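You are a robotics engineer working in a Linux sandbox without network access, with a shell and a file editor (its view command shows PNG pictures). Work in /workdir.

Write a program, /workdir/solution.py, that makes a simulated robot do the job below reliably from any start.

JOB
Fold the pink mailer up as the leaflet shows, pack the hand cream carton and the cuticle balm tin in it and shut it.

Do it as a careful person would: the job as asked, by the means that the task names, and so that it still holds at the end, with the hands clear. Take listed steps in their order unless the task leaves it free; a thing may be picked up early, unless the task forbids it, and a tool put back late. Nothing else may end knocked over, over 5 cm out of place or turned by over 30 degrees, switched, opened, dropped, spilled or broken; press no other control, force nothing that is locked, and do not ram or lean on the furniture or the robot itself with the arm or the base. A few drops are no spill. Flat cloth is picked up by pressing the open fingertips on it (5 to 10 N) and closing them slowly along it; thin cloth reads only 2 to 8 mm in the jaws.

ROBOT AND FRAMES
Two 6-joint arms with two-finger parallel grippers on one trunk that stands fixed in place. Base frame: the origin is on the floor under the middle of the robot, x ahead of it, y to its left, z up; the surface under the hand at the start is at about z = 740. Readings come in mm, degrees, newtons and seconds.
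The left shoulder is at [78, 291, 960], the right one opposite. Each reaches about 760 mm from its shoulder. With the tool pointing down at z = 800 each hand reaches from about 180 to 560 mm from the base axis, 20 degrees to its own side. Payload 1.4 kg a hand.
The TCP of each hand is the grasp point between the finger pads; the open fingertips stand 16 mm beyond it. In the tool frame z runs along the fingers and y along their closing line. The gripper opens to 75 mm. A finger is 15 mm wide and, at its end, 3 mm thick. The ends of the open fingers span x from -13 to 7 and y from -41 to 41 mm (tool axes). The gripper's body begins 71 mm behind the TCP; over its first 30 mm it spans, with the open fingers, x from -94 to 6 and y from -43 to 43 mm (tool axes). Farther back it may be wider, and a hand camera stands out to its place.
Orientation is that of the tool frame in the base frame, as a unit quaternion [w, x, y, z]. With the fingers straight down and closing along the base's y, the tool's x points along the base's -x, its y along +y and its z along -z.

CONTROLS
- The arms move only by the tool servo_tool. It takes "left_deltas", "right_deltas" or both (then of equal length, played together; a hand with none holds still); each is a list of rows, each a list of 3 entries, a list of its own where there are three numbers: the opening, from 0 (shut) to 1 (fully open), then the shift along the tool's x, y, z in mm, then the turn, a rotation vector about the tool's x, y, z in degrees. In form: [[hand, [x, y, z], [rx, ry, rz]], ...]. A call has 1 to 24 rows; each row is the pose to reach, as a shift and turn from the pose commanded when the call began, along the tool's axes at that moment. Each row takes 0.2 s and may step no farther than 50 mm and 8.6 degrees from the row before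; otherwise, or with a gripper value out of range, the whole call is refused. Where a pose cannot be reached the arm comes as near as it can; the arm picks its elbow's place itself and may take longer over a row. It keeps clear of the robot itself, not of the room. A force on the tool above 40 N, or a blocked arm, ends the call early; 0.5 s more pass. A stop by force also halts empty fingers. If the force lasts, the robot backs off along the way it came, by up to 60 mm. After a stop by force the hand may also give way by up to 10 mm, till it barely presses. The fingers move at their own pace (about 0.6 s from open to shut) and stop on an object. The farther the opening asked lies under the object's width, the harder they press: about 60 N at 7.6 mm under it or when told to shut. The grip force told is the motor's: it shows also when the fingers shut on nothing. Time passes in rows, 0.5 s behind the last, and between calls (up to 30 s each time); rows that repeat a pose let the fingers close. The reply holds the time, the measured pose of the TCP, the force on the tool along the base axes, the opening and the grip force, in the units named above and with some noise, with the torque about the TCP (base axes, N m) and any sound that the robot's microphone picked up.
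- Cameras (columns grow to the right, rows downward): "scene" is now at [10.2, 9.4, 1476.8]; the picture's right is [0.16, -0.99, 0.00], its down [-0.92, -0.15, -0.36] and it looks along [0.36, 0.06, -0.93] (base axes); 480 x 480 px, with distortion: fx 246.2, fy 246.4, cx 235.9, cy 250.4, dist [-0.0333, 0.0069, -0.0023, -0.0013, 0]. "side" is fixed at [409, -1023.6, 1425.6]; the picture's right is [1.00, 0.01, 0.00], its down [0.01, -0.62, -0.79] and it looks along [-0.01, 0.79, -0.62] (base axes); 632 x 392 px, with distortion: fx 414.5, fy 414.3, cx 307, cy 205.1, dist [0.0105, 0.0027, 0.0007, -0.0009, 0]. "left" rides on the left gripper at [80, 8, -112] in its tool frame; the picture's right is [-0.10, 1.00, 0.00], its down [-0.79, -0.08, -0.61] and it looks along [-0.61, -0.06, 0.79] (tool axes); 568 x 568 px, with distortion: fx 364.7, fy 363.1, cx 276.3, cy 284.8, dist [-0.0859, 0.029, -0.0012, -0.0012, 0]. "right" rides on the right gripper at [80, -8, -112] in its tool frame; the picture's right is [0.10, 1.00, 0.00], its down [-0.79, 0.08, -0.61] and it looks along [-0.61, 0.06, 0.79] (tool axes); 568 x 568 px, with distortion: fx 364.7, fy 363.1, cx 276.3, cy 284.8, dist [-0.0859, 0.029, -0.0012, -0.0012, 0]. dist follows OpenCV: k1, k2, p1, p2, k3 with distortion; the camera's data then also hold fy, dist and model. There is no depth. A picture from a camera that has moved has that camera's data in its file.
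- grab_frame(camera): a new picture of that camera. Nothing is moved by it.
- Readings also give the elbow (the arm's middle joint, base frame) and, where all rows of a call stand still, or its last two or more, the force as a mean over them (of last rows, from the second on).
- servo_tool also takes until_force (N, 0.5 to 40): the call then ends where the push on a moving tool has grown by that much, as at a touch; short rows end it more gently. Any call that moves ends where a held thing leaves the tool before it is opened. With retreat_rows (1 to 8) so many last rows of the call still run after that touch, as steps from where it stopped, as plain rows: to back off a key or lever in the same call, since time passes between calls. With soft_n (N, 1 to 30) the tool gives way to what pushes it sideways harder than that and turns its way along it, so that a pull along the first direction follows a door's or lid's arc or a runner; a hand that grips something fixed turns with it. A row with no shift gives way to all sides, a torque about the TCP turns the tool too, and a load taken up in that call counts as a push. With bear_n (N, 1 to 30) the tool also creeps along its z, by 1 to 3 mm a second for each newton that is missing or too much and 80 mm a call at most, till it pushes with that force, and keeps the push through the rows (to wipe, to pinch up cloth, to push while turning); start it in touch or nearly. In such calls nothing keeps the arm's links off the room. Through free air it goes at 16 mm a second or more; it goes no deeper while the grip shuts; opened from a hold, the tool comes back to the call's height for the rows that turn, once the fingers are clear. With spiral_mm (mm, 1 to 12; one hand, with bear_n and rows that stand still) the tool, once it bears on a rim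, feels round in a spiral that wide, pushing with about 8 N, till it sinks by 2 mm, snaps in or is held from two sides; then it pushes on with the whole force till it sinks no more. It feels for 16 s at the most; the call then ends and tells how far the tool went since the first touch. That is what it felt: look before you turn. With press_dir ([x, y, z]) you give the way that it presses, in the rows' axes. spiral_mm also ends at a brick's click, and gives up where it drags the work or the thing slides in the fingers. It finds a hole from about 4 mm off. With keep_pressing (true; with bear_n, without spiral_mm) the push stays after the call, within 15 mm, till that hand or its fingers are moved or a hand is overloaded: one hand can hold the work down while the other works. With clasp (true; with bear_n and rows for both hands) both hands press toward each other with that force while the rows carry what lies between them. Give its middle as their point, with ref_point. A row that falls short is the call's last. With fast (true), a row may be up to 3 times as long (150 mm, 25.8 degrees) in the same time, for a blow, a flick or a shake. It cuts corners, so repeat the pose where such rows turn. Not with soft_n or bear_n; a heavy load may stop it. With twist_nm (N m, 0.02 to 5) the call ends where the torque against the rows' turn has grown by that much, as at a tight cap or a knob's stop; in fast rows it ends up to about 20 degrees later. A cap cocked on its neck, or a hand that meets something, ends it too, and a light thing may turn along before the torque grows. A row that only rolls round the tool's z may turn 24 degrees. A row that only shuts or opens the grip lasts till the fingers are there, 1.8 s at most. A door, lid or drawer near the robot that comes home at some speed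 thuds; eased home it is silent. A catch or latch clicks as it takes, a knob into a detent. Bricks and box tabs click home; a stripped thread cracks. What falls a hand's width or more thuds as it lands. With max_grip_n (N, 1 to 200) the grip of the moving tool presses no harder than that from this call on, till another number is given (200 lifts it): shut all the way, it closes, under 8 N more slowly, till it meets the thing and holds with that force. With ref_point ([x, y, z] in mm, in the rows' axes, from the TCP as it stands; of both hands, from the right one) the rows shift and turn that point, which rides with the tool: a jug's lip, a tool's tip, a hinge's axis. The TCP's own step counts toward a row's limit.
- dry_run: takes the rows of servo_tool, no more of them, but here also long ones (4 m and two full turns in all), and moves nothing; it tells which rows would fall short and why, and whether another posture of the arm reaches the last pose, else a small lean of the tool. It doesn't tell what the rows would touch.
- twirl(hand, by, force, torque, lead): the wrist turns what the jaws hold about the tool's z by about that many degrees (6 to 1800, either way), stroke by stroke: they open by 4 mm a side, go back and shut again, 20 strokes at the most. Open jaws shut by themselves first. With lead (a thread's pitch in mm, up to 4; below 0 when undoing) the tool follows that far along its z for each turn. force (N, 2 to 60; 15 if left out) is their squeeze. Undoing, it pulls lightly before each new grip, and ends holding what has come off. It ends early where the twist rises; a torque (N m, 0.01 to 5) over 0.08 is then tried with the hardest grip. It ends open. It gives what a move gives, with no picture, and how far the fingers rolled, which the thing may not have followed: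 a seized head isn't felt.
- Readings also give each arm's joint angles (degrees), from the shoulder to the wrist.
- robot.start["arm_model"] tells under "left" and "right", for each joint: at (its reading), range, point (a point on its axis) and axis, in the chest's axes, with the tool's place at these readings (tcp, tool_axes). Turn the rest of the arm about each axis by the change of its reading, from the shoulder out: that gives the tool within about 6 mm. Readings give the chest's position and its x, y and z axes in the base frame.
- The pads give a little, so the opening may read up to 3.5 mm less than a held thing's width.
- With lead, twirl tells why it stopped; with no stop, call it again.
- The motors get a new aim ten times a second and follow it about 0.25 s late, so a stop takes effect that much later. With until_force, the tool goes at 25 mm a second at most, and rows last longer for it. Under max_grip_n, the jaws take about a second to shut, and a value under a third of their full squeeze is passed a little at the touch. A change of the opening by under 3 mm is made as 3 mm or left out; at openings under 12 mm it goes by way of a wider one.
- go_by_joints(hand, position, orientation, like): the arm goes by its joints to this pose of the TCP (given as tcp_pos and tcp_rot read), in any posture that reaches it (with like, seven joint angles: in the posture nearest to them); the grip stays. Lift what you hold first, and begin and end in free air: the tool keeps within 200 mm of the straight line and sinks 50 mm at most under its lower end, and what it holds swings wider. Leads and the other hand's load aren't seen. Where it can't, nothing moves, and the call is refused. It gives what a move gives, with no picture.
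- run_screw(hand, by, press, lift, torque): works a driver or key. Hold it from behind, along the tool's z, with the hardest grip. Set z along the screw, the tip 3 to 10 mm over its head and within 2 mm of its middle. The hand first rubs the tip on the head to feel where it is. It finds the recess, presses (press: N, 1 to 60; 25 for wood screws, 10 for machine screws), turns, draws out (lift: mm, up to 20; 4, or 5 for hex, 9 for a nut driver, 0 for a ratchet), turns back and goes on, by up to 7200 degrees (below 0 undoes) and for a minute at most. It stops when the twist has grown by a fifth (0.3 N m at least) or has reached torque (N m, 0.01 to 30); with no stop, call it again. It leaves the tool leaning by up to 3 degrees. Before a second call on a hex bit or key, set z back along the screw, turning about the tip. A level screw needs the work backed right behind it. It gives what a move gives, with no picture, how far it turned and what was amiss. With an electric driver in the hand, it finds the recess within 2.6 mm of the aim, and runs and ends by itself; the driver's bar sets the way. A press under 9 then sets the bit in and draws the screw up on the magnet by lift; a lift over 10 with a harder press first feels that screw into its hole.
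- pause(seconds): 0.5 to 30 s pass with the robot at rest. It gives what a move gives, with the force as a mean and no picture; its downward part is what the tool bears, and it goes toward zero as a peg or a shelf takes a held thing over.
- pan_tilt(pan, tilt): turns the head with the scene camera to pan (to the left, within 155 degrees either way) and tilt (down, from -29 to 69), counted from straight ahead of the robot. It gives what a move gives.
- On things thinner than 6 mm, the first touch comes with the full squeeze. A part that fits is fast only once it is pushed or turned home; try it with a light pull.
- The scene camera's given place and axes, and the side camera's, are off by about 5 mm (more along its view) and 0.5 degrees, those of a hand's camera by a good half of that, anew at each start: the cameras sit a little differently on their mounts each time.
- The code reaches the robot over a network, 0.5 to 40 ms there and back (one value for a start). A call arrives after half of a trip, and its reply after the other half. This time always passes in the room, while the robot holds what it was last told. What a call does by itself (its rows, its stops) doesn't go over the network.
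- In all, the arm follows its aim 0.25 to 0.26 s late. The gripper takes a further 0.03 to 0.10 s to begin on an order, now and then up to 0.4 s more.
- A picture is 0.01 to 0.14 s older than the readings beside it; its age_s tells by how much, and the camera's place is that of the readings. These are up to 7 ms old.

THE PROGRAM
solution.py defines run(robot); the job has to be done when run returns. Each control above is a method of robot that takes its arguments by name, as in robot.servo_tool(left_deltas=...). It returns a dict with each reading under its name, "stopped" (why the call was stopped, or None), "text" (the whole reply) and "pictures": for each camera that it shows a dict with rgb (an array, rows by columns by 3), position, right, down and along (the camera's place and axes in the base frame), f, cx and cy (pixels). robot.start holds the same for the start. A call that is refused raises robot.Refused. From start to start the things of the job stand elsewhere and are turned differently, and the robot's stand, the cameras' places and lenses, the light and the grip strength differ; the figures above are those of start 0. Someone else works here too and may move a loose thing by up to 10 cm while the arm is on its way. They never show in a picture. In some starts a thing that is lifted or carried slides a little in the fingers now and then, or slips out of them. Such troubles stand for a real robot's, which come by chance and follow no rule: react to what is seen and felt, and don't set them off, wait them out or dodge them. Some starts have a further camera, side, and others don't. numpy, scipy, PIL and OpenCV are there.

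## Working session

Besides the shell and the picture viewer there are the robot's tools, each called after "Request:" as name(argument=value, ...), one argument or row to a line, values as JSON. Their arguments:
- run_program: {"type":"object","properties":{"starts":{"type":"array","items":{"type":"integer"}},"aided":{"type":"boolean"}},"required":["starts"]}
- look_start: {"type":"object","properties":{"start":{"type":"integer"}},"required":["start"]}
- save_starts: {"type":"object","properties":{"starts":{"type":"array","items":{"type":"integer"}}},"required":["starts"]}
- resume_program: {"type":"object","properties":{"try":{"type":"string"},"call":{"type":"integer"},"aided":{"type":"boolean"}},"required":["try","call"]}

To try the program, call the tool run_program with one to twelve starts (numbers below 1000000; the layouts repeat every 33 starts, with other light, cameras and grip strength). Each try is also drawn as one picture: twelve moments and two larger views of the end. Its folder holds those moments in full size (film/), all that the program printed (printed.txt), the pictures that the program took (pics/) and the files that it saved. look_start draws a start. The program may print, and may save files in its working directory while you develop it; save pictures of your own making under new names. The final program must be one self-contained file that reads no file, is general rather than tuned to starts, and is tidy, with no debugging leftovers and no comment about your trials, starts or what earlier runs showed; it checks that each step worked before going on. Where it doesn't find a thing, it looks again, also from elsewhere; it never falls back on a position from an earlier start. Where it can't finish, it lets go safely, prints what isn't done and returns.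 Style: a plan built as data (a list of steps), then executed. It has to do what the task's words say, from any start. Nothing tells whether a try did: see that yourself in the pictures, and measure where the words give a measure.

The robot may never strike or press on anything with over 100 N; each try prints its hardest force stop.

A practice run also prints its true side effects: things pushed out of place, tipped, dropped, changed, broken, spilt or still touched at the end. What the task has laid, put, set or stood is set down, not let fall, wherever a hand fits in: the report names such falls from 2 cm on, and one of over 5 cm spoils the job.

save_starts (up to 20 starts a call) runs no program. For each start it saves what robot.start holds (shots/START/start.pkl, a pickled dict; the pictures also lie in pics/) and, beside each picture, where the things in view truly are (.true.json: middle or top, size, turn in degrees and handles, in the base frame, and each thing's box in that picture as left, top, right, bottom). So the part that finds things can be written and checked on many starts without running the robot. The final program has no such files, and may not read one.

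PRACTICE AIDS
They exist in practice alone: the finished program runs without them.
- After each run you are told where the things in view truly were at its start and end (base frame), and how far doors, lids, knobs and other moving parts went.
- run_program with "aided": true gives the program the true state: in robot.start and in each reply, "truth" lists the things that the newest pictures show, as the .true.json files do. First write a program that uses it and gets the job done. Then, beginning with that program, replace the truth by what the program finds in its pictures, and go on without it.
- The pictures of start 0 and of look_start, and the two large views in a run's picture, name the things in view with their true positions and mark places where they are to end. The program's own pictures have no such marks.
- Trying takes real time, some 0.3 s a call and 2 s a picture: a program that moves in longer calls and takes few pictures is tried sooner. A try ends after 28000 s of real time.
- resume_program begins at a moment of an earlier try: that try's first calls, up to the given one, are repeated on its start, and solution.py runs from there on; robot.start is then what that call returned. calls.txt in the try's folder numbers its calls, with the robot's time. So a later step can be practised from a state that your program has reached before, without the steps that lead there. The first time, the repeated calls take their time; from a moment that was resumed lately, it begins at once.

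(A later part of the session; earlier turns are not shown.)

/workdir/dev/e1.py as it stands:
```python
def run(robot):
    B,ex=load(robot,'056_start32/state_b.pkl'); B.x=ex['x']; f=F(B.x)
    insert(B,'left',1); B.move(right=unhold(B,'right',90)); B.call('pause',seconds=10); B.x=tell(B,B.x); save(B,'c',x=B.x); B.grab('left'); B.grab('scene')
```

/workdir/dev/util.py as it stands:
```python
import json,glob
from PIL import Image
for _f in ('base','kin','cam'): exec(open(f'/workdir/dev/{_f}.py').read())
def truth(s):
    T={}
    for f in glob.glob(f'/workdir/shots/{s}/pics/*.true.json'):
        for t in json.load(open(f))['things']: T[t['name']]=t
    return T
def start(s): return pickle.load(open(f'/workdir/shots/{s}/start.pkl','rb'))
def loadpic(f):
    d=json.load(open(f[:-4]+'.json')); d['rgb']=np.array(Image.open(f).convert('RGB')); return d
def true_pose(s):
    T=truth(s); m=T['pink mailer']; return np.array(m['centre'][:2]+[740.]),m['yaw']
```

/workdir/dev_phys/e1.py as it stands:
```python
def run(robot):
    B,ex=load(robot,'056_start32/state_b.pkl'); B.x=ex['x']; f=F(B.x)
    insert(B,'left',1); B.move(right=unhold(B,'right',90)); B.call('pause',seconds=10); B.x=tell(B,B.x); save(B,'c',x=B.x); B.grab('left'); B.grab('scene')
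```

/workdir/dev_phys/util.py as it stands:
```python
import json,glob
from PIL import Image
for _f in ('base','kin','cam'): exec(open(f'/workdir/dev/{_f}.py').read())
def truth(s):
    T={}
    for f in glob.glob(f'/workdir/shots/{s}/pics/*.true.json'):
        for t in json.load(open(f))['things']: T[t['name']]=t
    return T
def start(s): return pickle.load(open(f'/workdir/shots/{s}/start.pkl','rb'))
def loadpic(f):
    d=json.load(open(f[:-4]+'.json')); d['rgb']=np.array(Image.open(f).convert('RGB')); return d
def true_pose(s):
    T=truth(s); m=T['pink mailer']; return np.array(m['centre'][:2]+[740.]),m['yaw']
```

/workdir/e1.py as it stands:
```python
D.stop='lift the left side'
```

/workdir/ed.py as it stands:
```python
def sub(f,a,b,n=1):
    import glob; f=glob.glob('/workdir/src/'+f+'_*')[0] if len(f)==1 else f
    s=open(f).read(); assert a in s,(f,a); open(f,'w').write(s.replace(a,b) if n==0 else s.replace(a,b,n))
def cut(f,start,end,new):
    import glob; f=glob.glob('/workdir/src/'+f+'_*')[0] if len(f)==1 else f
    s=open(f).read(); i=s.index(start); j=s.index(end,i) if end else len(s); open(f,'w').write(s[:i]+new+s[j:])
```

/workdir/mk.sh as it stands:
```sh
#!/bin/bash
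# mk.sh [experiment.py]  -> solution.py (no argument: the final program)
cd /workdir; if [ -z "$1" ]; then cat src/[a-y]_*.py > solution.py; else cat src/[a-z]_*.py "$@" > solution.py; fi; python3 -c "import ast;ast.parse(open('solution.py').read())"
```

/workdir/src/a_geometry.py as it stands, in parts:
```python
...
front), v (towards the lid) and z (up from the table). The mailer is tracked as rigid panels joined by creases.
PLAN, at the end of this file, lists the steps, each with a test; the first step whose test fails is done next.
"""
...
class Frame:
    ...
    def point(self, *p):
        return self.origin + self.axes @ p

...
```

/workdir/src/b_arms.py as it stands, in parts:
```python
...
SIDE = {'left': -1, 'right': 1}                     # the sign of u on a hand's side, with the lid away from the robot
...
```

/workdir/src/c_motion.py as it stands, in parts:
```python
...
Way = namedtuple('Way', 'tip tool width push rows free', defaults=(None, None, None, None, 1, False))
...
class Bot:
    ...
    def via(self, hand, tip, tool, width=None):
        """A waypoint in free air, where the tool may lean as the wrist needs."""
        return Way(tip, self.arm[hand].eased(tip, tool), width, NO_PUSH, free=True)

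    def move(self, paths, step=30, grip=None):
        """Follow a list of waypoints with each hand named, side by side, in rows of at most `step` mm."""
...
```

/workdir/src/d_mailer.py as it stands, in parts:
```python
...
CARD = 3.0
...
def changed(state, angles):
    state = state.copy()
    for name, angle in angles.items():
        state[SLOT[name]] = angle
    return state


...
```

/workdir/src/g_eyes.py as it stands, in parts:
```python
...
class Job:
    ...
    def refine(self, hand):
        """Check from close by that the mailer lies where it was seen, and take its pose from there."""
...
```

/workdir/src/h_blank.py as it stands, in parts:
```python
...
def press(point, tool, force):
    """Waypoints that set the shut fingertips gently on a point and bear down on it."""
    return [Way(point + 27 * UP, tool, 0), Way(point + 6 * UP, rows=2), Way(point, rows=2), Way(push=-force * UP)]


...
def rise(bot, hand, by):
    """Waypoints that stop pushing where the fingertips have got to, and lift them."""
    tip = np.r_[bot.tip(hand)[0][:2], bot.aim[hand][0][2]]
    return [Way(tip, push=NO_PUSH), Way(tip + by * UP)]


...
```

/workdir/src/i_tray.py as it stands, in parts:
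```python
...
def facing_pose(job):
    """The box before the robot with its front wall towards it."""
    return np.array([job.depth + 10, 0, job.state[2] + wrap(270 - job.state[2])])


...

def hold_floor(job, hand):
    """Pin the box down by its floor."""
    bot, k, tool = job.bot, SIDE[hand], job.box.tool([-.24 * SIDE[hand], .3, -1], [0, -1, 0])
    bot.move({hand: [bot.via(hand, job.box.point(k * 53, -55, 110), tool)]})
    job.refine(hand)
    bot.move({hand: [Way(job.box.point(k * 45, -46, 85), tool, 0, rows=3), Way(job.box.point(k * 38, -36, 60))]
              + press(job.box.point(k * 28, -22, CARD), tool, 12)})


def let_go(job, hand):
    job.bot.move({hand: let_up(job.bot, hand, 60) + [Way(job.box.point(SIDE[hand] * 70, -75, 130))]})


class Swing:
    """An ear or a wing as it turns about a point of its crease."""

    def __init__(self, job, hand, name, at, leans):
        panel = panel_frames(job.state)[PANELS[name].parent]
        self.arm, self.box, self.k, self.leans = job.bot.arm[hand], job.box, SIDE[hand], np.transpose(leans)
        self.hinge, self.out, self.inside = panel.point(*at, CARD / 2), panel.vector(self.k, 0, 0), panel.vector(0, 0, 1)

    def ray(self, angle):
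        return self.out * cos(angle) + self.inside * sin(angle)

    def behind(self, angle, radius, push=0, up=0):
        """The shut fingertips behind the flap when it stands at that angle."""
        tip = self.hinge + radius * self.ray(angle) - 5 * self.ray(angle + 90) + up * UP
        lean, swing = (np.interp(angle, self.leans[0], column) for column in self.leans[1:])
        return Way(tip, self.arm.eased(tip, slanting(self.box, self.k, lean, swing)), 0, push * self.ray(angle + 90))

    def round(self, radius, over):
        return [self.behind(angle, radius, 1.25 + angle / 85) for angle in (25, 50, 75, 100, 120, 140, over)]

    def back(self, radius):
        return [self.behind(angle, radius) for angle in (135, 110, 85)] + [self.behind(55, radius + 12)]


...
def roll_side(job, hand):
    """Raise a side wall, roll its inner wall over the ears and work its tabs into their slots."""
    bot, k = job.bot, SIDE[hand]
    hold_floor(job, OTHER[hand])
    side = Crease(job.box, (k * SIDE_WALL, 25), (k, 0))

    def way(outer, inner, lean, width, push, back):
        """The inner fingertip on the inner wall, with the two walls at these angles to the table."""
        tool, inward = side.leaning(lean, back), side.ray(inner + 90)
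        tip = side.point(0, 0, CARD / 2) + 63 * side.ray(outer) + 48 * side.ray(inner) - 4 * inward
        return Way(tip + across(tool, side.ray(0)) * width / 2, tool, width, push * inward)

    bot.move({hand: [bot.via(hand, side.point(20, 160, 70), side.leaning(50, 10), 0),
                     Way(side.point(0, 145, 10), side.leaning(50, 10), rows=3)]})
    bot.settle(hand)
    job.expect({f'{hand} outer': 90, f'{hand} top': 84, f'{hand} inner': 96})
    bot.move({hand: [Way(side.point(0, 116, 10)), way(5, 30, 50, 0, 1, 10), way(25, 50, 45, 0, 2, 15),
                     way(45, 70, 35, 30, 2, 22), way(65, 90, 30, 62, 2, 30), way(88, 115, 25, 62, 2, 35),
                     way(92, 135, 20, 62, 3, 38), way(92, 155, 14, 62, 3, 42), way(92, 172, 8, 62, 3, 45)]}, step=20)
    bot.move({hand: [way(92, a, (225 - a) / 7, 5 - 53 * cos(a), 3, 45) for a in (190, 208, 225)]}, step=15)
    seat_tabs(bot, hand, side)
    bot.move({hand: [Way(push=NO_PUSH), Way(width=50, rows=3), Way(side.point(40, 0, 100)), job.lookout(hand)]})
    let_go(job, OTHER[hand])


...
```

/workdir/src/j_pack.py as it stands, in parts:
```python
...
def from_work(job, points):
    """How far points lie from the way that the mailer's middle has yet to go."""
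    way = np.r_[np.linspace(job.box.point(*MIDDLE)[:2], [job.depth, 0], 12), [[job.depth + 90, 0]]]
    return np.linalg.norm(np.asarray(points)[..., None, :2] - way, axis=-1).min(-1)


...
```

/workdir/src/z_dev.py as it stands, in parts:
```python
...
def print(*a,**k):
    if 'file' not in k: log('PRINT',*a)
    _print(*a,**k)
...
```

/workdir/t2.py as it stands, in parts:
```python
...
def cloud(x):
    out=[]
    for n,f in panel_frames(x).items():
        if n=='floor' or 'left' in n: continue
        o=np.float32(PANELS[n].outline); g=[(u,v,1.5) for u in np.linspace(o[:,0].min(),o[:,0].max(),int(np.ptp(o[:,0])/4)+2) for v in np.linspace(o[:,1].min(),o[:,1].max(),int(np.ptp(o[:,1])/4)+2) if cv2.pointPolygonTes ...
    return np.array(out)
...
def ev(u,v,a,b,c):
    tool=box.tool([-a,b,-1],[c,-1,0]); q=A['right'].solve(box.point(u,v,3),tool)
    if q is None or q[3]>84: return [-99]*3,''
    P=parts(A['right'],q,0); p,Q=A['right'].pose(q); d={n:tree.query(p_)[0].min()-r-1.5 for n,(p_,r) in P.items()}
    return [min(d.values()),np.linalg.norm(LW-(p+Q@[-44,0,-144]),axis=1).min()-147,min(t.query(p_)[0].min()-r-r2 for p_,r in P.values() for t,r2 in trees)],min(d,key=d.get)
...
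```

```bash
cd /workdir; cat t2.py; cat fk.py; cat lib.py; grep -n "def hold\|def holder" -A8 dev/act.py | head -60
```

```text
exec(open('/workdir/fake.py').read().replace("if __name__=='__main__'","if 0"))
REC=[]; chk=Fake.check
def check(s,m):
    if s.tag in('roll the left side in','fold the left ears in','set the walls upright') and 'left' in m: REC.append((s.tag,s.q['left'].copy(),s.w['left'],s.state().copy()))
Fake.check=check; fake_run(3,False,17) if 0 else None
import io,contextlib
with contextlib.redirect_stdout(io.StringIO()): fake_run(3,False,17)
st=start(3); A={h:Arm(st,h) for h in HANDS}; x=REC[-1][3]; box=frame_at(x)
L=[(parts(A['left'],q,w),A['left'].pose(q)) for t,q,w,_ in REC[::2]]; L=[l for l in L if box.local(l[1][0])[0]>-130]; print(len(L))
LW=np.array([p+Q@[-44,0,-144] for _,(p,Q) in L]); LP=np.vstack([np.c_[p,np.full(len(p),r)] for P,_ in L for n,(p,r) in P.items() if n not in('forearm',)]); LP=LP[box.local(LP[:,:3])[:,0]>-75]
S=[changed(x,{'right front ear':95,'right back ear':95,'front':88,'back':88,'right outer':90,'right top':85,'right inner':95,'tuck':30,'lid':3}),changed(x,{'right front ear':0,'right back ear':0,'front':80,'back':80,'tuck':30,'lid':3,'right outer':0,'right top':0,'right inner':30})]
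def cloud(x):
    out=[]
    for n,f in panel_frames(x).items():
        if n=='floor' or 'left' in n: continue
        o=np.float32(PANELS[n].outline); g=[(u,v,1.5) for u in np.linspace(o[:,0].min(),o[:,0].max(),int(np.ptp(o[:,0])/4)+2) for v in np.linspace(o[:,1].min(),o[:,1].max(),int(np.ptp(o[:,1])/4)+2) if cv2.pointPolygonTest(o,(u,v),True)>-.1]; out+=[f.point(*p) for p in g]
    return np.array(out)
from scipy.spatial import cKDTree
tree=cKDTree(np.vstack([cloud(s) for s in S])); trees=[(cKDTree(LP[LP[:,3]==r,:3]),r) for r in set(LP[:,3])]
def ev(u,v,a,b,c):
    tool=box.tool([-a,b,-1],[c,-1,0]); q=A['right'].solve(box.point(u,v,3),tool)
    if q is None or q[3]>84: return [-99]*3,''
    P=parts(A['right'],q,0); p,Q=A['right'].pose(q); d={n:tree.query(p_)[0].min()-r-1.5 for n,(p_,r) in P.items()}
    return [min(d.values()),np.linalg.norm(LW-(p+Q@[-44,0,-144]),axis=1).min()-147,min(t.query(p_)[0].min()-r-r2 for p_,r in P.values() for t,r2 in trees)],min(d,key=d.get)
print(ev(28,-22,.24,.3,0))
rng=np.random.default_rng(0); best=(-99,np.array([28,-22,.24,.3,0]))
for i in range(700):
    c=best[1]+rng.normal(size=5)*[8,8,.08,.08,.2]*(1 if i<400 else .4); e=ev(*c); sc=min(e[0][0],e[0][1]/1.5,e[0][2]/1.5)
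    if sc>best[0]: best=(sc,c,e)
print(best[0],best[1].round(2).tolist(),best[2])
# kinematic stand-in robot + clearance report.  exec after lib.py
def parts(A,q,w):
    p,Q,P,X=A.true_chain(q)[:4]; t=p+Q@[0,0,16]; L={}; fin=[];bar=[]; line=np.linspace
    for s in (1,-1):
        for z in (25,35,45,55,62): fin+=list(line([6,s*(w/2+3+.36*z),-z],[-10-.73*z,s*(w/2+3+.25*z),-z],5))
        bar+=list(line([6,s*(w/2+25),-67],[-94,s*(w/2+25),-67],10))+list(line([-94,s*(w/2+25),-67],[-94,s*w/2,-67],3))
    rail=[v for z in (-87,-105) for y in (-43,43) for v in line([6,y,z],[-94,y,z],10)]+[v for z in (-87,-105) for x in (6,-94) for v in line([x,-43,z],[x,43,z],9)]
    for n,pts,r in (('finger',fin,0),('bar',bar,2),('rail',rail,0),('cyl',[[-44,0,-z] for z in (130,160,190)],32),('cam',[[80,0,-128]],20),('stalk',line([0,0,-128],[60,0,-128],5),6)): L[n]=(t+np.array(pts,float)@Q.T,r)
    L['housing']=(P[4]-np.outer([10,35],X[4]),32); L['forearm']=(line(P[3],P[2],8),38); return L
class Fake:
    class Refused(Exception): pass
    def __init__(s,k):
        s.start=st=start(k); s.K={h:Arm(st,h) for h in HANDS}; s.r=dict(st); s.r.update(text='t:',stopped=None); s.t=0; s.n=0; s.found={}; s.state=lambda:None; s.tag=''; s.moving=lambda:()
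        s.q={h:np.array(st[h+'_joint angles'])[JOINTS] for h in HANDS}; s.c={h:read_pose(st,h) for h in HANDS}; s.w={h:75 for h in HANDS}; s.low=999
    def out(s):
        s.n+=1
        for h in HANDS:
            p,Q=s.c[h]; j=np.zeros(7); j[JOINTS]=s.q[h]; s.r.update({h+'_tcp_pos':list(p),h+'_tcp_rot':list(np.roll(Rotation.from_matrix(Q).as_quat(),1)),h+'_joint angles':list(j),h+'_gripper_width':s.w[h],'t':s.t})
        return dict(s.r)
    def note(s,*k,d=0):
        k=(s.tag,)+k; x=s.state(); at=[] if x is None else [frame_at(x).local(p+Q@TIP).round().astype(int).tolist() for h,(p,Q) in s.c.items() if k[1] in('##',h[0])]
        s.found[k]=min(s.found.get(k,(999,)),(d,str(at).replace(' ','')[1:-1]))
    def check(s,moved):
        d=length(np.subtract(*[p+Q@[-44,0,-144] for p,Q in s.c.values()]))
        if d<152: s.note('##','wrists',d=d)
        P={h:parts(s.K[h],s.q[h],s.w[h]) for h in HANDS}
        for a,(p,r) in P['left'].items():
            for b,(p2,r2) in P['right'].items():
                d=np.linalg.norm(p[:,None]-p2,axis=2).min()-r-r2
                if d<(40 if 'forearm' in (a,b) else 10): s.note('##',a+'/'+b,d=d)
        x=s.state()
        for h in moved:
            p,Q=s.c[h]; s.low=min(s.low,(p+Q@TIP)[2]-TABLE)
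            if not clear_of_plate(p+Q@TIP,Q): s.note('##',h[0]+' plate')
            for part,(pts,r) in P[h].items():
                if pts[:,2].min()-r<742: s.note(h[0],part+'/table',d=pts[:,2].min()-r-740)
                for name,f in (panel_frames(x).items() if x is not None else []):
                    if list(PANELS).index(name) in s.moving(): continue
                    l=f.local(pts); poly=np.float32(PANELS[name].outline)
                    for a in l[np.abs(l[:,2]-1.5)<r+8]:
                        d=np.hypot(max(0,-cv2.pointPolygonTest(poly,(float(a[0]),float(a[1])),True)),a[2]-1.5)-r-1.5
                        if d<(0 if part=='finger' else 4): s.note(h[0],part+'/'+''.join(w[0] for w in name.split()).upper() if ' ' in name else part+'/'+name,d=d)
    def servo_tool(s,**k):
        s.r.pop('pictures',None)
        c0=dict(s.c); hs=[h for h in HANDS if h+'_deltas' in k]; n=len(k[hs[0]+'_deltas']); assert n<=24; s.t+=.2*n+.5
        for i in range(n):
            for h in hs:
                g,d,r=k[h+'_deltas'][i]; p,Q=c0[h]; new=(p+Q@d,Q@from_rotvec(np.radians(r)))
                if length(new[0]-s.c[h][0])>50 or angle_between(s.c[h][1],new[1])>8.6: s.note('##','step')
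                s.c[h]=new; s.q[h]=s.K[h].inverse(*new,s.q[h])[0]; s.w[h]=g*75
            s.check(hs)
        return s.out()
    def pause(s,seconds): s.t+=seconds; return s.out()
    def __getattr__(s,n): return lambda **k:s.out()
    def report(s,only=''):
        for c in dict.fromkeys(k[:2] for k in s.found):
            if only in c[1]: print('  ~~',*c,*[f'{k[2]} {d[0]:.0f}{d[1]}' for k,d in s.found.items() if k[:2]==c])
        s.found={}
import glob,json,pickle,time,sys,os
from PIL import Image,ImageDraw
for _f in sorted(glob.glob('/workdir/src/[a-y]_*.py')): exec(compile(open(_f).read(),_f,'exec'))
np.set_printoptions(precision=1,suppress=True,linewidth=170)
def truth(s):
    T={}
    for f in glob.glob(f'/workdir/shots/{s}/pics/*.true.json'):
        for t in json.load(open(f))['things']: T[t['name']]=t
    return T
def start(s): return pickle.load(open(f'/workdir/shots/{s}/start.pkl','rb'))
def true_pose(s): m=truth(s)['pink mailer']; return np.array([*m['centre'][:2],m['yaw']])
def sheet(ims,cols,path='v.png'):
    ims=[Image.fromarray(np.uint8(np.clip(i,0,255))) if isinstance(i,np.ndarray) else i for i in ims]; w=max(i.width for i in ims); h=max(i.height for i in ims)
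    S=Image.new('RGB',(w*cols,h*((len(ims)+cols-1)//cols)))
    for k,i in enumerate(ims): S.paste(i,(k%cols*w,k//cols*h))
    S.save(path)
def kept(path):
    k=pickle.load(open(path,'rb')); V=[]
    for p,place,slack in k['views']: p=dict(p); p['rgb']=cv2.imdecode(p['rgb'],1); v=View(p,place,slack); v.picture=p; V.append(v)
    k['views']=V; return k
54:def hold(f,u,v,R,force=12): return [W(f.P(u,v,30),R,0),W(f.P(u,v,9),n=2),W(f.P(u,v,3),n=2),W(f=[0,0,-force])]
55-def unhold(B,h,up=60):
56-    p,R=B.goal[h]; return [W(f=[0,0,0]),W(p-R[:,2]*up)]
57-def easy(B,h,p,R):
58-    """R, leaned outward as far as the wrist needs at p"""
59-    d=unit((np.asarray(p)-BASE[h])*[1,1,0]); ax=np.cross(d,[0,0,1]); q=B.qd[h]
60-    for a in range(0,70,3):
61-        Q=rodr(ax,np.radians(a))@R; q,e=B.solve(h,p,Q,q)
62-        if e<1 and q[3]<82: return Q
--
115:def hold_floor(B,h,f,force=12,u=5):
116-    k=UK[h]; R=f.R([-k*.24,.3,-1],[0,-1,0]); return [via(B,h,f.P(k*(u+25),-55,110),R,0),W(f.P(k*(u+10),-36,60),R)]+hold(f,k*u,-22,R,force)
117-EAR_LEAN={'front':[(0,40,55),(50,45,40),(100,55,20),(160,55,15)],'back':[(0,58,0),(50,55,10),(100,45,35),(160,35,60)]}
118-def fold_ear(B,h,wall,end=156):
119-    f=F(B.x); k=UK[h]; s=1 if wall=='back' else -1; Q,t=panel_frames(B.x)[wall]; a=Q[:,0]*k; n=Q[:,2]; o=t+Q@[k*90,s*(56.5+17),1.5]; tab=np.array(EAR_LEAN[wall]).T
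120-    def way(phi,r=38,push=0,up=0):
121-        m=a*sd(phi)-n*cd(phi); return W(o+r*(a*cd(phi)+n*sd(phi))+5*m+[0,0,up],slant(f,k,np.interp(phi,tab[0],tab[1]),np.interp(phi,tab[0],tab[2])),0,-push*m)
122-    B.move(**{h:[way(-10,90,up=90),way(-15,80),way(-15,42)]})
123-    for phis in ((0,25,50),(75,100),(120,140,end)):
--
167:def hold_item(B,h,f,u,z,force=20):
168-    k=UK[h]; R=f.R([-k*.08,.85,-1],[0,-1,0])
169-    return [via(B,h,f.P(u+k*60,-100,130),R,0),W(f.P(u,-70,110),R),W(f.P(u,-15,z+35)),W(f.P(u,3,z+12),n=2),W(f.P(u,3,z+5),n=2),W(f=[0,0,-force])]
170-WING_LEAN=[(0,50,14),(50,50,18),(100,48,32),(160,46,48)]
171-def fold_wing(B,h,end=160):
172-    f=F(B.x); k=UK[h]; Q,t=panel_frames(B.x)['lid']; a=Q[:,0]*k; n=Q[:,2]; o=t+Q@[k*82,119.7+50,1.5]; tab=np.array(WING_LEAN).T
173-    def grip(phi,r,w,az=None,n_=1):
174-        az=phi if az is None else az; d=a*cd(az)+n*sd(az); p=o+r*(a*cd(phi)+n*sd(phi))+[0,0,4+max(0,r-25)*.6]
175-        return W(p,easy(B,h,p,frame(-d*sd(45)-[0,0,cd(45)],d)),w,None,n_)
--
189:def hold_ridge(B,h,f,force=20):
190-    k=UK[h]; R=f.R([-k*.6,.3,-1],[0,-1,0])
191-    return [via(B,h,f.P(k*140,-40,120),R,0),W(f.P(k*100,-14,85),R),W(f.P(k*92,-10,73),n=2),W(f.P(k*92,-10,67),n=2),W(f=[0,0,-force])]
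192-def shut_lid(B,h):
193-    k=UK[h]; x=B.x.copy(); f=F(x); t0=ang(x,'tuck'); l0=ang(x,'lid'); r=36
194-    def tool(b,s): return f.R([-k*sd(s),cd(s)*sd(b),-cd(s)*cd(b)],[k,0,0])
195-    def grip(t,r,w,n=1,l=l0): return W(on_tuck(x,l,t,k*10,r)[0],tool(l+t,np.interp(l+t,[16,60],[40,25])),w,None,n)
196-    a=grip(t0+10,100,60)
197-    B.move(**{h:[via(B,h,a['p']+f.Q@[k*90,-80,-10],a['R'],60),a,grip(t0+5,70,60),grip(t0,r-4,60),grip(t0,r-4,0,5)]},kw=dict(max_grip_n=25)); show(B,F(x),hands=[h])
```

```bash
cd /workdir; sed -i 's/for z in (25,35,45,55,62): fin+=list(line(\[6,s\*(w\/2+3+.36\*z),-z\],\[-10-.73\*z,s\*(w\/2+3+.25\*z),-z\],5))/for z in (25,35,45,55,62): fin+=list(line([6,s*(w\/2+3+.36*z),-z],[-10-.73*z,s*(w\/2+3+.25*z),-z],9))/' fk.py; python3 - <<'E'
s=open('t2.py').read(); s=s[:s.index('print(ev(28')]+'''
for c in [(28,-22,.24,.3,0),(5,-22,.24,.3,0),(-12,-22,.62,.3,0),(-12,-22,.62,.4,0),(-5,-22,.55,.35,0),(-5,-15,.55,.45,0),(0,-18,.5,.4,0),(-15,-15,.7,.45,0),(-10,-15,.62,.45,-.2),(-10,-15,.62,.45,.2)]:
    e=ev(*c); print(c,np.round(e[0]),e[1])
'''
open('t2.py','w').write(s)
E
time python3 t2.py
```

```text
93
(28, -22, 0.24, 0.3, 0) [-26.  -3.  19.] housing
(5, -22, 0.24, 0.3, 0) [-24. -25.   1.] housing
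(-12, -22, 0.62, 0.3, 0) [-23.  11.  15.] housing
(-12, -22, 0.62, 0.4, 0) [-10.   9.  13.] housing
(-5, -22, 0.55, 0.35, 0) [-17.   8.  14.] housing
(-5, -15, 0.55, 0.45, 0) [-10.   7.  14.] housing
(0, -18, 0.5, 0.4, 0) [-14.   6.  15.] housing
(-15, -15, 0.7, 0.45, 0) [-9. 15. 16.] housing
(-10, -15, 0.62, 0.45, -0.2) [-7. 18. 17.] housing
(-10, -15, 0.62, 0.45, 0.2) [-10.   2.  14.] housing
real	0m7.864s
user	0m7.811s
sys	0m0.104s
```

```bash
cd /workdir; python3 - <<'E'
s=open('t2.py').read(); s=s[:s.index('for c in [(28')]+'''
for c in [(-12,-12,.65,.55,0),(-12,-8,.65,.6,-.2),(-15,-5,.7,.65,-.2),(-15,-15,.7,.55,-.3),(-10,0,.62,.7,-.2),(-15,0,.72,.75,-.3),(-15,-10,.72,.65,-.4),(-20,-10,.8,.6,-.3)]:
    e=ev(*c); print(c,np.round(e[0]),e[1])
rng=np.random.default_rng(0); best=(-99,np.array([-15,-5,.7,.65,-.2]))
for i in range(600):
    c=best[1]+rng.normal(size=5)*[6,6,.06,.06,.1]*(1 if i<400 else .4); e=ev(*c); sc=min(e[0][0],e[0][1]/1.5,e[0][2]/1.5)
    if sc>best[0]: best=(sc,c,e)
print(best[0],['%.2f'%v for v in best[1]],best[2])
'''
open('t2.py','w').write(s)
E
time python3 t2.py
```

```text
93
(-12, -12, 0.65, 0.55, 0) [ 1. 10. 15.] housing
(-12, -8, 0.65, 0.6, -0.2) [-0. 17. 16.] rail
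(-15, -5, 0.7, 0.65, -0.2) [-1. 19. 17.] rail
(-15, -15, 0.7, 0.55, -0.3) [-1. 23. 17.] rail
(-10, 0, 0.62, 0.7, -0.2) [ 0. 15. 16.] rail
(-15, 0, 0.72, 0.75, -0.3) [-0. 24. 19.] rail
(-15, -10, 0.72, 0.65, -0.4) [-1. 27. 19.] bar
(-20, -10, 0.8, 0.6, -0.3) [ 0. 28. 20.] rail
4.637970839757099 ['-22.46', '17.60', '0.78', '1.01', '0.05'] ([np.float64(4.637970839757099), np.float64(7.077906732825028), np.float64(9.543040905536266)], 'bar')
real	0m11.653s
user	0m11.819s
sys	0m0.040s
```

```bash
cd /workdir; python3 - <<'E'
s=open('t2.py').read(); s=s[:s.index('for c in [(-12')]+'''
for c in [(-22,-10,.7,.58,-.1),(-20,-8,.65,.6,-.2),(-20,-5,.65,.62,-.2),(-18,-5,.62,.62,-.25),(-20,0,.66,.7,-.2),(-22,0,.66,.7,-.3)]:
    e=ev(*c); print(c,np.round(e[0]),e[1])
'''
open('t2.py','w').write(s)
E
time python3 t2.py
```

```text
93
(-22, -10, 0.7, 0.58, -0.1) [ 0. 10. 10.] rail
(-20, -8, 0.65, 0.6, -0.2) [-0. 10. 10.] rail
(-20, -5, 0.65, 0.62, -0.2) [ 0. 10. 11.] rail
(-18, -5, 0.62, 0.62, -0.25) [-1. 10. 11.] rail
(-20, 0, 0.66, 0.7, -0.2) [-1. 10. 12.] rail
(-22, 0, 0.66, 0.7, -0.3) [-1. 11. 11.] rail
real	0m7.586s
user	0m7.738s
sys	0m0.052s
```

```bash
cd /workdir; python3 - <<'E'
s=open('t2.py').read(); s=s[:s.index('for c in [(-22')].replace("return [min(d.values()),","return [d['housing'],min(v for n,v in d.items() if n!='housing'),").replace("min(d,key=d.get)","min((n for n in d if n!='housing'),key=d.get)")+'''
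for tk in (30,22,15):
  tree=cKDTree(np.vstack([cloud(changed(s,{'tuck':tk})) for s in S])); print(tk)
  for c in [(5,-22,.24,.3,0),(-5,-15,.55,.45,0),(-12,-22,.6,.3,0),(-15,-15,.6,.4,0),(-15,-10,.6,.5,0),(-15,0,.6,.6,0),(-15,8,.62,.75,0),(-15,12,.62,.85,0),(-15,12,.66,.85,.2),(-22,17,.78,1,0)]:
    e=ev(*c); print(c,np.round(e[0]),e[1])
'''
open('t2.py','w').write(s)
E
time python3 t2.py
```

```text
93
30
(5, -22, 0.24, 0.3, 0) [-24.   5. -25.   1.] bar
(-5, -15, 0.55, 0.45, 0) [-10.   1.   7.  14.] rail
(-12, -22, 0.6, 0.3, 0) [-23.   2.   9.  13.] bar
(-15, -15, 0.6, 0.4, 0) [-16.   2.   5.  10.] bar
(-15, -10, 0.6, 0.5, 0) [-7.  1.  3. 10.] rail
(-15, 0, 0.6, 0.6, 0) [-3.  2.  2. 10.] bar
(-15, 8, 0.62, 0.75, 0) [ 9.  3.  3. 11.] bar
(-15, 12, 0.62, 0.85, 0) [17.  3.  2. 10.] rail
(-15, 12, 0.66, 0.85, 0.2) [16.  3. -3.  9.] bar
(-22, 17, 0.78, 1, 0) [26.  4. 10. 10.] rail
22
(5, -22, 0.24, 0.3, 0) [-17.   5. -25.   1.] bar
(-5, -15, 0.55, 0.45, 0) [-2.  1.  7. 14.] rail
(-12, -22, 0.6, 0.3, 0) [-18.   2.   9.  13.] bar
(-15, -15, 0.6, 0.4, 0) [-9.  2.  5. 10.] bar
(-15, -10, 0.6, 0.5, 0) [ 0.  1.  3. 10.] rail
(-15, 0, 0.6, 0.6, 0) [ 5.  2.  2. 10.] bar
(-15, 8, 0.62, 0.75, 0) [16.  3.  3. 11.] bar
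(-15, 12, 0.62, 0.85, 0) [25.  3.  2. 10.] rail
(-15, 12, 0.66, 0.85, 0.2) [24.  3. -3.  9.] bar
(-22, 17, 0.78, 1, 0) [33.  4. 10. 10.] rail
15
(5, -22, 0.24, 0.3, 0) [-11.   5. -25.   1.] bar
(-5, -15, 0.55, 0.45, 0) [ 3.  1.  7. 14.] rail
(-12, -22, 0.6, 0.3, 0) [-13.   2.   9.  13.] bar
(-15, -15, 0.6, 0.4, 0) [-4.  2.  5. 10.] bar
(-15, -10, 0.6, 0.5, 0) [ 6.  1.  3. 10.] rail
(-15, 0, 0.6, 0.6, 0) [11.  2.  2. 10.] bar
(-15, 8, 0.62, 0.75, 0) [23.  3.  3. 11.] bar
(-15, 12, 0.62, 0.85, 0) [31.  3.  2. 10.] rail
(-15, 12, 0.66, 0.85, 0.2) [30.  3. -3.  9.] bar
(-22, 17, 0.78, 1, 0) [39.  4. 10. 10.] rail
real	0m7.831s
user	0m7.963s
sys	0m0.068s
```

```bash
cd /workdir; python3 - <<'E'
exec(open('ed.py').read())
cut('i','def hold_floor','class Swing','''def hold_floor(job, hand):
    """Pin the box down by its floor, leaning away from the other hand and from the lid."""
    bot, k, tool = job.bot, SIDE[hand], job.box.tool([-.58 * SIDE[hand], .6, -1], [0, -1, 0])
    bot.move({hand: [bot.via(hand, job.box.point(k * 35, -45, 110), tool)]})
    job.refine(hand)
    bot.move({hand: [Way(job.box.point(k * 12, -25, 80), tool, 0, rows=3), Way(job.box.point(-k * 6, -8, 50))]
              + press(job.box.point(-k * 10, -3, CARD + 2), tool, 12)})


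def let_go(job, hand):
    box, k = job.box, SIDE[hand]
    job.bot.move({hand: rise(job.bot, hand, 35) + [Way(box.point(k * 12, -25, 80)), Way(box.point(k * 60, -70, 130))]})


''')
sub('a','''PLAN, at the end of this file, lists the steps, each with a test; the first step whose test fails is done next.''','''PLAN, at the end of this file, lists the steps. Each is tried till its test, made on new pictures, is passed.''')
E
python3 fake.py 3 | cut -c1-260
```

```text
put the hand cream carton aside 29s [ 443.  228. -180.]
put the cuticle balm tin aside 28s [ 443.  228. -180.]
lay the blank sideways 13s [ 390.   65. -180.]
lift the front wall 19s [ 390.   65. -180.]
lift the front wall 21s [ 390.   65. -180.]
lift the tuck flap 19s [ 390.   65. -180.]
lift the tuck flap 21s [ 390.   65. -180.]
raise the back wall 29s [ 390.   65. -180.]
fold the front and the back wall up 41s [ 390.   65. -180.]
turn the box to face the robot 22s [ 398.3   10.8 -105. ]
  ~~ turn the box to face the robot l cam/tuck -16[36,0,76] cam/lid -4[36,-1,50] cam/RW -1[36,-1,50]
turn the box to face the robot 18s [400.   0. -90.]
lift the left side 18s [400.   0. -90.]
lift the left side 20s [400.   0. -90.]
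lift the right side 18s [400.   0. -90.]
lift the right side 20s [400.   0. -90.]
fold the left ears in 56s [400.   0. -90.]
  ~~ fold the left ears in r rail/front 2[-14,-3,2]
  ~~ fold the left ears in l rail/LI 3[-88,-18,21]
fold the right ears in 57s [400.   0. -90.]
  ~~ fold the right ears in ## r plate 0[14,-3,2],[165,-88,10]
set the walls upright 30s [400.   0. -90.]
roll the left side in 58s [400.   0. -90.]
  ~~ roll the left side in r rail/front -1[-14,-5,8]
  ~~ roll the left side in l bar/tuck 1[-84,31,92] rail/LFE 2[-91,43,12]
  ~~ roll the left side in ## wrists 145[-70,30,34],[-14,-3,2]
roll the right side in 58s [400.   0. -90.]
  ~~ roll the right side in l rail/front -1[14,-5,8]
  ~~ roll the right side in r bar/tuck 1[84,31,92] rail/RFE 2[91,43,12]
  ~~ roll the right side in ## wrists 145[14,-3,2],[70,30,34]
pack the hand cream carton 34s [400.   0. -90.]
  ~~ pack the hand cream carton l bar/LFE 1[-34,3,0] bar/LT 0[-34,3,0] bar/LI -1[-34,3,0]
pack the cuticle balm tin 33s [400.   0. -90.]
  ~~ pack the cuticle balm tin r bar/RFE 3[26,3,0] bar/RT 1[26,3,0] bar/RI 0[26,3,0]
fold the left wing 41s [400.   0. -90.]
  ~~ fold the left wing ## cam/housing 4[-39,59,118],[23,8,24]
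fold the right wing 41s [400.   0. -90.]
  ~~ fold the right wing l rail/LW 0[-31,8,26]
fold the tuck flap 36s [400.   0. -90.]
shut the lid 45s [400.   0. -90.]
  ~~ shut the lid l rail/tuck 3[21,63,137]
3 puth putc layb liftf liftf liftt liftt raiseb foldf turnb turnb liftl liftl liftr liftr foldl foldr setw rolll rollr packh packc foldl foldr foldt shutl 826 375
```

```bash
cd /workdir; python3 - <<'E'
exec(open('ed.py').read())
sub('i','(225 - a) / 7','(250 - a) / 10')
sub('i','press(job.box.point(-k * 10, -3, CARD + 2)','press(job.box.point(-k * 9, 0, CARD + 2)')
sub('i','Way(job.box.point(-k * 6, -8, 50))','Way(job.box.point(-k * 6, -4, 50))')
sub('i','job.depth + 10, 0','job.depth + 30, 0')
sub('j','job.depth + 90','job.depth + 105')
E
python3 fake.py 3 | cut -c1-260 | grep '~~\|TROUB'; echo "D.stop=None" > e1.py; ./mk.sh e1.py
```

```text
  ~~ turn the box to face the robot l cam/tuck -20[22,-1,99] cam/lid -4[20,-1,50]
  ~~ fold the left ears in l rail/LI 3[-88,-18,22]
  ~~ roll the left side in l bar/tuck 1[-84,31,92] rail/LFE 2[-91,43,13]
  ~~ roll the left side in ## wrists 152[-70,30,33],[-13,0,2]
  ~~ roll the left side in r rail/front 2[-14,-2,8]
  ~~ roll the right side in r bar/tuck 1[84,31,92] rail/RFE 2[91,43,13]
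  ~~ roll the right side in ## wrists 152[13,0,2],[70,30,33]
  ~~ roll the right side in l rail/front 2[14,-2,8]
  ~~ pack the hand cream carton l bar/LFE 1[-34,3,0] bar/LT 0[-34,3,0] bar/LI -1[-34,3,0]
  ~~ pack the cuticle balm tin r bar/RFE 3[26,3,0] bar/RT 1[26,3,0] bar/RI 0[26,3,0]
  ~~ fold the left wing ## cam/housing 7[-39,59,118],[23,8,24]
  ~~ fold the right wing l rail/LW 0[-31,8,26]
  ~~ shut the lid l rail/tuck 3[21,63,137]
```

Request:
run_program(
  starts=[32,3,28,10],
  aided=true,
)

```text
start 32: the program ran to its end; ended at 1004 s after 510 calls; force stops 6, the hardest at 43 N; side effects: none; picture: runs/063_start32/film.png
truly, at the start (base frame, mm): pink mailer middle [424.0, -33.0, 741.0], turned -81.0 degrees; hand cream carton middle [510.0, 248.0, 750.0], turned -178.0 degrees; pink mailer inside top [427.0, -32.0, 743.0], turned -81.0 degrees; cuticle balm tin middle [546.0, -325.0, 749.0], turned -139.0 degrees; pink mailer left inner wall middle [393.0, 159.0, 741.0], turned to 0.0 degrees (shut 90.0, open 0.0); pink mailer right inner wall middle [454.0, -224.0, 741.0], turned to 0.0 degrees (shut 90.0, open 0.0); pink mailer left wall top middle [399.0, 125.0, 741.0], turned to 0.0 degrees (shut 90.0, open 0.0); pink mailer right wall top middle [448.0, -191.0, 741.0], turned to 0.0 degrees (shut 90.0, open 0.0); pink mailer right front ear middle [356.0, -160.0, 741.0], turned to -0.0 degrees (shut 90.0, open 0.0)
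truly, at the end (base frame, mm): pink mailer middle [415.0, 26.0, 741.0], turned -112.0 degrees; hand cream carton middle [367.0, 393.0, 750.0], turned -163.0 degrees; pink mailer inside top [419.0, 25.0, 743.0], turned -112.0 degrees; cuticle balm tin middle [367.0, -399.0, 749.0], turned -154.0 degrees; pink mailer right inner wall middle [344.0, -149.0, 758.0], turned to 31.8 degrees (shut 90.0, open 0.0); pink mailer left inner wall middle [459.0, 136.0, 823.0], turned to 70.1 degrees (shut 90.0, open 0.0); pink mailer left wall top middle [465.0, 150.0, 794.0], turned to 1.0 degrees (shut 90.0, open 0.0)
truly, parts that move: pink mailer left inner wall turns from 90 (shut) to 0 (open) degrees: 0 at the start, 0 to 117.2 on the way, 70.1 at the end; pink mailer right inner wall turns from 90 (shut) to 0 (open) degrees: 0 at the start, 0 to 63.3 on the way, 31.8 at the end; pink mailer left wall top turns from 90 (shut) to 0 (open) degrees: 0 at the start, -8.1 to 8 on the way, 1 at the end; pink mailer right wall top turns from 90 (shut) to 0 (open) degrees: 0 at the start, -1.2 to 1.9 on the way, -0.6 at the end; pink mailer right front ear turns from 90 (shut) to 0 (open) degrees: -0 at the start, -6.1 to 172 on the way, 82.8 at the end; pink mailer left lid wing turns from 90 (shut) to 0 (open) degrees: 0 at the start, -0.1 to 0.2 on the way, -0.1 at the end; pink mailer left back ear turns from 90 (shut) to 0 (open) degrees: 0 at the start, -12.4 to 162 on the way, 96 at the end; pink mailer left outer wall turns from 90 (shut) to 0 (open) degrees: -0 at the start, -0.2 to 92.6 on the way, 52.5 at the end
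fold the right ears in: stopped in row 19 (right hand): the force on the tool passed its limit at 40 N (the readings are from after the stop); the commanded pose is now the measured one
fold the right ears in: stopped in row 24 (right hand): the force on the tool passed its limit at 40 N (the readings are from after the stop); the commanded pose is now the measured one
fold the right ears in: stopped in row 24 (right hand): the force on the tool passed its limit at 40 N (the readings are from after the stop); the commanded pose is now the measured one
roll the left side in: stopped in row 16 (right hand): the arm was blocked (hand on something outside); the commanded pose is now the measured one
roll the left side in: stopped in row 1 (left hand): the force on the tool passed its limit at 43 N (the readings are from after the stop); the commanded pose is now the measured one
roll the left side in: stopped in row 20 (right hand): the force on the tool passed its limit at 40 N (the readings are from after the stop); the commanded pose is now the measured one
roll the left side in: stopped in row 20 (right hand): the force on the tool passed its limit at 40 N (the readings are from after the stop); the commanded pose is now the measured one
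Stopped: could not roll the left side in. Not done: roll the left side in; roll the right side in; pack the hand cream carton; pack the cuticle balm tin; fold the left wing; fold the right wing; fold the tuck flap; shut the lid.

start 3: the program ran to its end; ended at 919 s after 457 calls; force stops 1, the hardest at 40 N; side effects: none; picture: runs/063_start3/film.png
truly, at the start (base frame, mm): pink mailer middle [443.0, 228.0, 741.0], turned -180.0 degrees; hand cream carton middle [482.0, 438.0, 750.0], turned -85.0 degrees; pink mailer inside top [443.0, 224.0, 743.0], turned -180.0 degrees; cuticle balm tin middle [474.0, -143.0, 749.0], turned 23.0 degrees; pink mailer right front ear middle [328.0, 314.0, 741.0], turned to -0.0 degrees (shut 90.0, open 0.0); pink mailer right inner wall middle [249.0, 227.0, 741.0], turned to -0.0 degrees (shut 90.0, open 0.0); pink mailer right wall top middle [283.0, 228.0, 741.0], turned to -0.0 degrees (shut 90.0, open 0.0); pink mailer right outer wall middle [318.0, 228.0, 741.0], turned to -0.0 degrees (shut 90.0, open 0.0); pink mailer tuck flap middle [444.0, -29.0, 741.0], turned to -0.0 degrees (shut 90.0, open 0.0); pink mailer front wall middle [443.0, 316.0, 741.0], turned to 0.0 degrees (shut 90.0, open 0.0)
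truly, at the end (base frame, mm): pink mailer middle [419.0, 13.0, 741.0], turned -96.0 degrees; hand cream carton middle [350.0, 496.0, 750.0], turned -147.0 degrees; pink mailer inside top [423.0, 12.0, 743.0], turned -96.0 degrees; cuticle balm tin middle [353.0, -396.0, 749.0], turned -14.0 degrees; pink mailer right inner wall middle [401.0, -175.0, 759.0], turned to 33.6 degrees (shut 90.0, open 0.0); pink mailer left wall top middle [434.0, 164.0, 768.0], turned to 70.3 degrees (shut 90.0, open 0.0)
truly, parts that move: pink mailer right front ear turns from 90 (shut) to 0 (open) degrees: -0 at the start, -7.9 to 172 on the way, 96 at the end; pink mailer right inner wall turns from 90 (shut) to 0 (open) degrees: -0 at the start, -0 to 63 on the way, 33.6 at the end; pink mailer right wall top turns from 90 (shut) to 0 (open) degrees: -0 at the start, -0.7 to 1.1 on the way, 0.2 at the end; pink mailer right outer wall turns from 90 (shut) to 0 (open) degrees: -0 at the start, -0.1 to 0.5 on the way, 0 at the end; pink mailer tuck flap turns from 90 (shut) to 0 (open) degrees: -0 at the start, -0.3 to 66.1 on the way, 24.1 at the end; pink mailer front wall turns from 90 (shut) to 0 (open) degrees: 0 at the start, 0 to 140.3 on the way, 83.9 at the end; pink mailer left front ear turns from 90 (shut) to 0 (open) degrees: -0 at the start, -7.9 to 172 on the way, 101.9 at the end; pink mailer left outer wall turns from 90 (shut) to 0 (open) degrees: -0 at the start, -0.4 to 91.4 on the way, 21.5 at the end
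lift the front wall: stopped in row 3 (left hand): the force on the tool passed its limit at 40 N (the readings are from after the stop); the commanded pose is now the measured one
roll the left side in: stopped in row 3 (right hand): the arm was blocked; the commanded pose is now the measured one
roll the left side in: stopped in row 7 (left hand): the arm was blocked (hand on something outside); the commanded pose is now the measured one
roll the left side in: stopped in row 10 (left hand): the arm was blocked (hand on something outside); the commanded pose is now the measured one
Stopped: could not roll the left side in. Not done: roll the left side in; roll the right side in; pack the hand cream carton; pack the cuticle balm tin; fold the left wing; fold the right wing; fold the tuck flap; shut the lid.

start 28: the program ran to its end; ended at 884 s after 453 calls; force stops 0; side effects: none; picture: runs/063_start28/film.png
truly, at the start (base frame, mm): pink mailer middle [454.0, 17.0, 741.0], turned -60.0 degrees; hand cream carton middle [680.0, 358.0, 750.0], turned -60.0 degrees; pink mailer inside top [458.0, 19.0, 743.0], turned -60.0 degrees; cuticle balm tin middle [566.0, -309.0, 749.0], turned -163.0 degrees; pink mailer front wall middle [378.0, -27.0, 741.0], turned to 0.0 degrees (shut 90.0, open 0.0); pink mailer right front ear middle [437.0, -126.0, 741.0], turned to -0.0 degrees (shut 90.0, open 0.0); pink mailer left front ear middle [322.0, 73.0, 741.0], turned to -0.0 degrees (shut 90.0, open 0.0); pink mailer right outer wall middle [517.0, -91.0, 741.0], turned to -0.0 degrees (shut 90.0, open 0.0); pink mailer right wall top middle [534.0, -121.0, 741.0], turned to 0.0 degrees (shut 90.0, open 0.0); pink mailer left outer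 wall middle [392.0, 125.0, 741.0], turned to -0.0 degrees (shut 90.0, open 0.0); pink mailer left inner wall middle [357.0, 185.0, 741.0], turned to 0.0 degrees (shut 90.0, open 0.0); pink mailer right inner wall middle [551.0, -151.0, 741.0], turned to 0.0 degrees (shut 90.0, open 0.0); pink mailer left wall top middle [374.0, 156.0, 741.0], turned to 0.0 degrees (shut 90.0, open 0.0); pink mailer back wall middle [530.0, 61.0, 741.0], turned to -0.0 degrees (shut 90.0, open 0.0); pink mailer right back ear middle [587.0, -39.0, 741.0], turned to 0.0 degrees (shut 90.0, open 0.0); pink mailer left back ear middle [472.0, 160.0, 741.0], turned to 0.0 degrees (shut 90.0, open 0.0)
truly, at the end (base frame, mm): pink mailer middle [439.0, 21.0, 741.0], turned -81.0 degrees; hand cream carton middle [364.0, 397.0, 750.0], turned 19.0 degrees; pink mailer inside top [443.0, 22.0, 743.0], turned -81.0 degrees; cuticle balm tin middle [386.0, -385.0, 749.0], turned -180.0 degrees; pink mailer left inner wall middle [413.0, 181.0, 781.0], turned to 83.6 degrees (shut 90.0, open 0.0); pink mailer left wall top middle [413.0, 179.0, 750.0], turned to 1.0 degrees (shut 90.0, open 0.0); pink mailer right inner wall middle [469.0, -165.0, 759.0], turned to 33.2 degrees (shut 90.0, open 0.0)
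truly, parts that move: pink mailer front wall turns from 90 (shut) to 0 (open) degrees: 0 at the start, 0 to 139.7 on the way, 80.8 at the end; pink mailer right front ear turns from 90 (shut) to 0 (open) degrees: -0 at the start, -6.8 to 172 on the way, 102.3 at the end; pink mailer left front ear turns from 90 (shut) to 0 (open) degrees: -0 at the start, -6.8 to 172 on the way, 82.8 at the end; pink mailer right outer wall turns from 90 (shut) to 0 (open) degrees: -0 at the start, -0.1 to 0.4 on the way, 0.4 at the end; pink mailer right wall top turns from 90 (shut) to 0 (open) degrees: 0 at the start, -0.9 to 2.6 on the way, 0.7 at the end; pink mailer left outer wall turns from 90 (shut) to 0 (open) degrees: -0 at the start, -0.6 to 12 on the way, 6.9 at the end; pink mailer left inner wall turns from 90 (shut) to 0 (open) degrees: 0 at the start, 0 to 154.7 on the way, 83.6 at the end; pink mailer right inner wall turns from 90 (shut) to 0 (open) degrees: 0 at the start, 0 to 61.6 on the way, 33.2 at the end
roll the left side in: stopped in row 7 (left hand): the arm was blocked; the commanded pose is now the measured one
roll the left side in: stopped in row 10 (left hand): the arm was blocked (hand on something outside); the commanded pose is now the measured one
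roll the left side in: stopped in row 10 (left hand): the arm was blocked (hand on something outside); the commanded pose is now the measured one
roll the left side in: stopped in row 7 (left hand): the arm was blocked (hand on something outside); the commanded pose is now the measured one
Stopped: could not roll the left side in. Not done: roll the left side in; roll the right side in; pack the hand cream carton; pack the cuticle balm tin; fold the left wing; fold the right wing; fold the tuck flap; shut the lid.

start 10: the program ran to its end; ended at 955 s after 495 calls; force stops 5, the hardest at 40 N; side effects: none; picture: runs/063_start10/film.png
truly, at the start (base frame, mm): pink mailer middle [362.0, -14.0, 741.0], turned 19.0 degrees; hand cream carton middle [249.0, 351.0, 750.0], turned -109.0 degrees; pink mailer inside top [360.0, -10.0, 743.0], turned 19.0 degrees; cuticle balm tin middle [505.0, -157.0, 749.0], turned 90.0 degrees; pink mailer lid middle [306.0, 152.0, 741.0], turned to -0.0 degrees (shut 90.0, open 0.0); pink mailer tuck flap middle [280.0, 230.0, 741.0], turned to -0.0 degrees (shut 90.0, open 0.0); pink mailer left lid wing middle [206.0, 119.0, 741.0], turned to 0.0 degrees (shut 90.0, open 0.0); pink mailer back wall middle [334.0, 70.0, 741.0], turned to -0.0 degrees (shut 90.0, open 0.0); pink mailer right lid wing middle [406.0, 186.0, 741.0], turned to 0.0 degrees (shut 90.0, open 0.0); pink mailer left back ear middle [225.0, 32.0, 741.0], turned to 0.0 degrees (shut 90.0, open 0.0); pink mailer right back ear middle [443.0, 105.0, 741.0], turned to 0.0 degrees (shut 90.0, open 0.0); pink mailer left outer wall middle [243.0, -53.0, 741.0], turned to -0.0 degrees (shut 90.0, open 0.0); pink mailer right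 outer wall middle [480.0, 26.0, 741.0], turned to -0.0 degrees (shut 90.0, open 0.0); pink mailer left wall top middle [210.0, -65.0, 741.0], turned to -0.0 degrees (shut 90.0, open 0.0); pink mailer right wall top middle [513.0, 37.0, 741.0], turned to 0.0 degrees (shut 90.0, open 0.0); pink mailer left inner wall middle [178.0, -75.0, 741.0], turned to -0.0 degrees (shut 90.0, open 0.0)
truly, at the end (base frame, mm): pink mailer middle [447.0, 5.0, 741.0], turned -76.0 degrees; hand cream carton middle [361.0, 415.0, 750.0], turned -159.0 degrees; pink mailer inside top [451.0, 6.0, 743.0], turned -76.0 degrees; cuticle balm tin middle [359.0, -393.0, 749.0], turned 55.0 degrees; pink mailer left inner wall middle [411.0, 150.0, 786.0], turned to 90.6 degrees (shut 90.0, open 0.0); pink mailer left wall top middle [409.0, 159.0, 756.0], turned to 10.9 degrees (shut 90.0, open 0.0)
truly, parts that move: pink mailer lid turns from 90 (shut) to 0 (open) degrees: -0 at the start, -1.2 to 7.9 on the way, -0.4 at the end; pink mailer tuck flap turns from 90 (shut) to 0 (open) degrees: -0 at the start, -0 to 67.8 on the way, 23.2 at the end; pink mailer left lid wing turns from 90 (shut) to 0 (open) degrees: 0 at the start, -3.8 to 0.3 on the way, -1.1 at the end; pink mailer back wall turns from 90 (shut) to 0 (open) degrees: -0 at the start, -0.4 to 142.7 on the way, 73.1 at the end; pink mailer right lid wing turns from 90 (shut) to 0 (open) degrees: 0 at the start, 0 to 0.1 on the way, 0.1 at the end; pink mailer left back ear turns from 90 (shut) to 0 (open) degrees: 0 at the start, -13.8 to 163.9 on the way, 90.4 at the end; pink mailer right back ear turns from 90 (shut) to 0 (open) degrees: 0 at the start, -13.8 to 166.1 on the way, 98.4 at the end; pink mailer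 left outer wall turns from 90 (shut) to 0 (open) degrees: -0 at the start, -0.2 to 89.7 on the way, 11.8 at the end
put the hand cream carton aside: stopped in row 3 (left hand): the force on the tool passed its limit at 40 N (the readings are from after the stop); the commanded pose is now the measured one
fold the right ears in: stopped in row 19 (right hand): the force on the tool passed its limit at 40 N (the readings are from after the stop); the commanded pose is now the measured one
fold the right ears in: stopped in row 24 (right hand): the force on the tool passed its limit at 40 N (the readings are from after the stop); the commanded pose is now the measured one
fold the right ears in: stopped in row 24 (right hand): the force on the tool passed its limit at 40 N (the readings are from after the stop); the commanded pose is now the measured one
roll the left side in: stopped in row 1 (left hand): the force on the tool passed its limit at 40 N (the readings are from after the stop); the commanded pose is now the measured one
roll the left side in: stopped in row 10 (left hand): the arm was blocked (hand on something outside); the commanded pose is now the measured one
roll the left side in: stopped in row 7 (left hand): the arm was blocked; the commanded pose is now the measured one
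roll the left side in: stopped in row 7 (left hand): the arm was blocked (hand on something outside); the commanded pose is now the measured one
Stopped: could not roll the left side in. Not done: roll the left side in; roll the right side in; pack the hand cream carton; pack the cuticle balm tin; fold the left wing; fold the right wing; fold the tuck flap; shut the lid.
```

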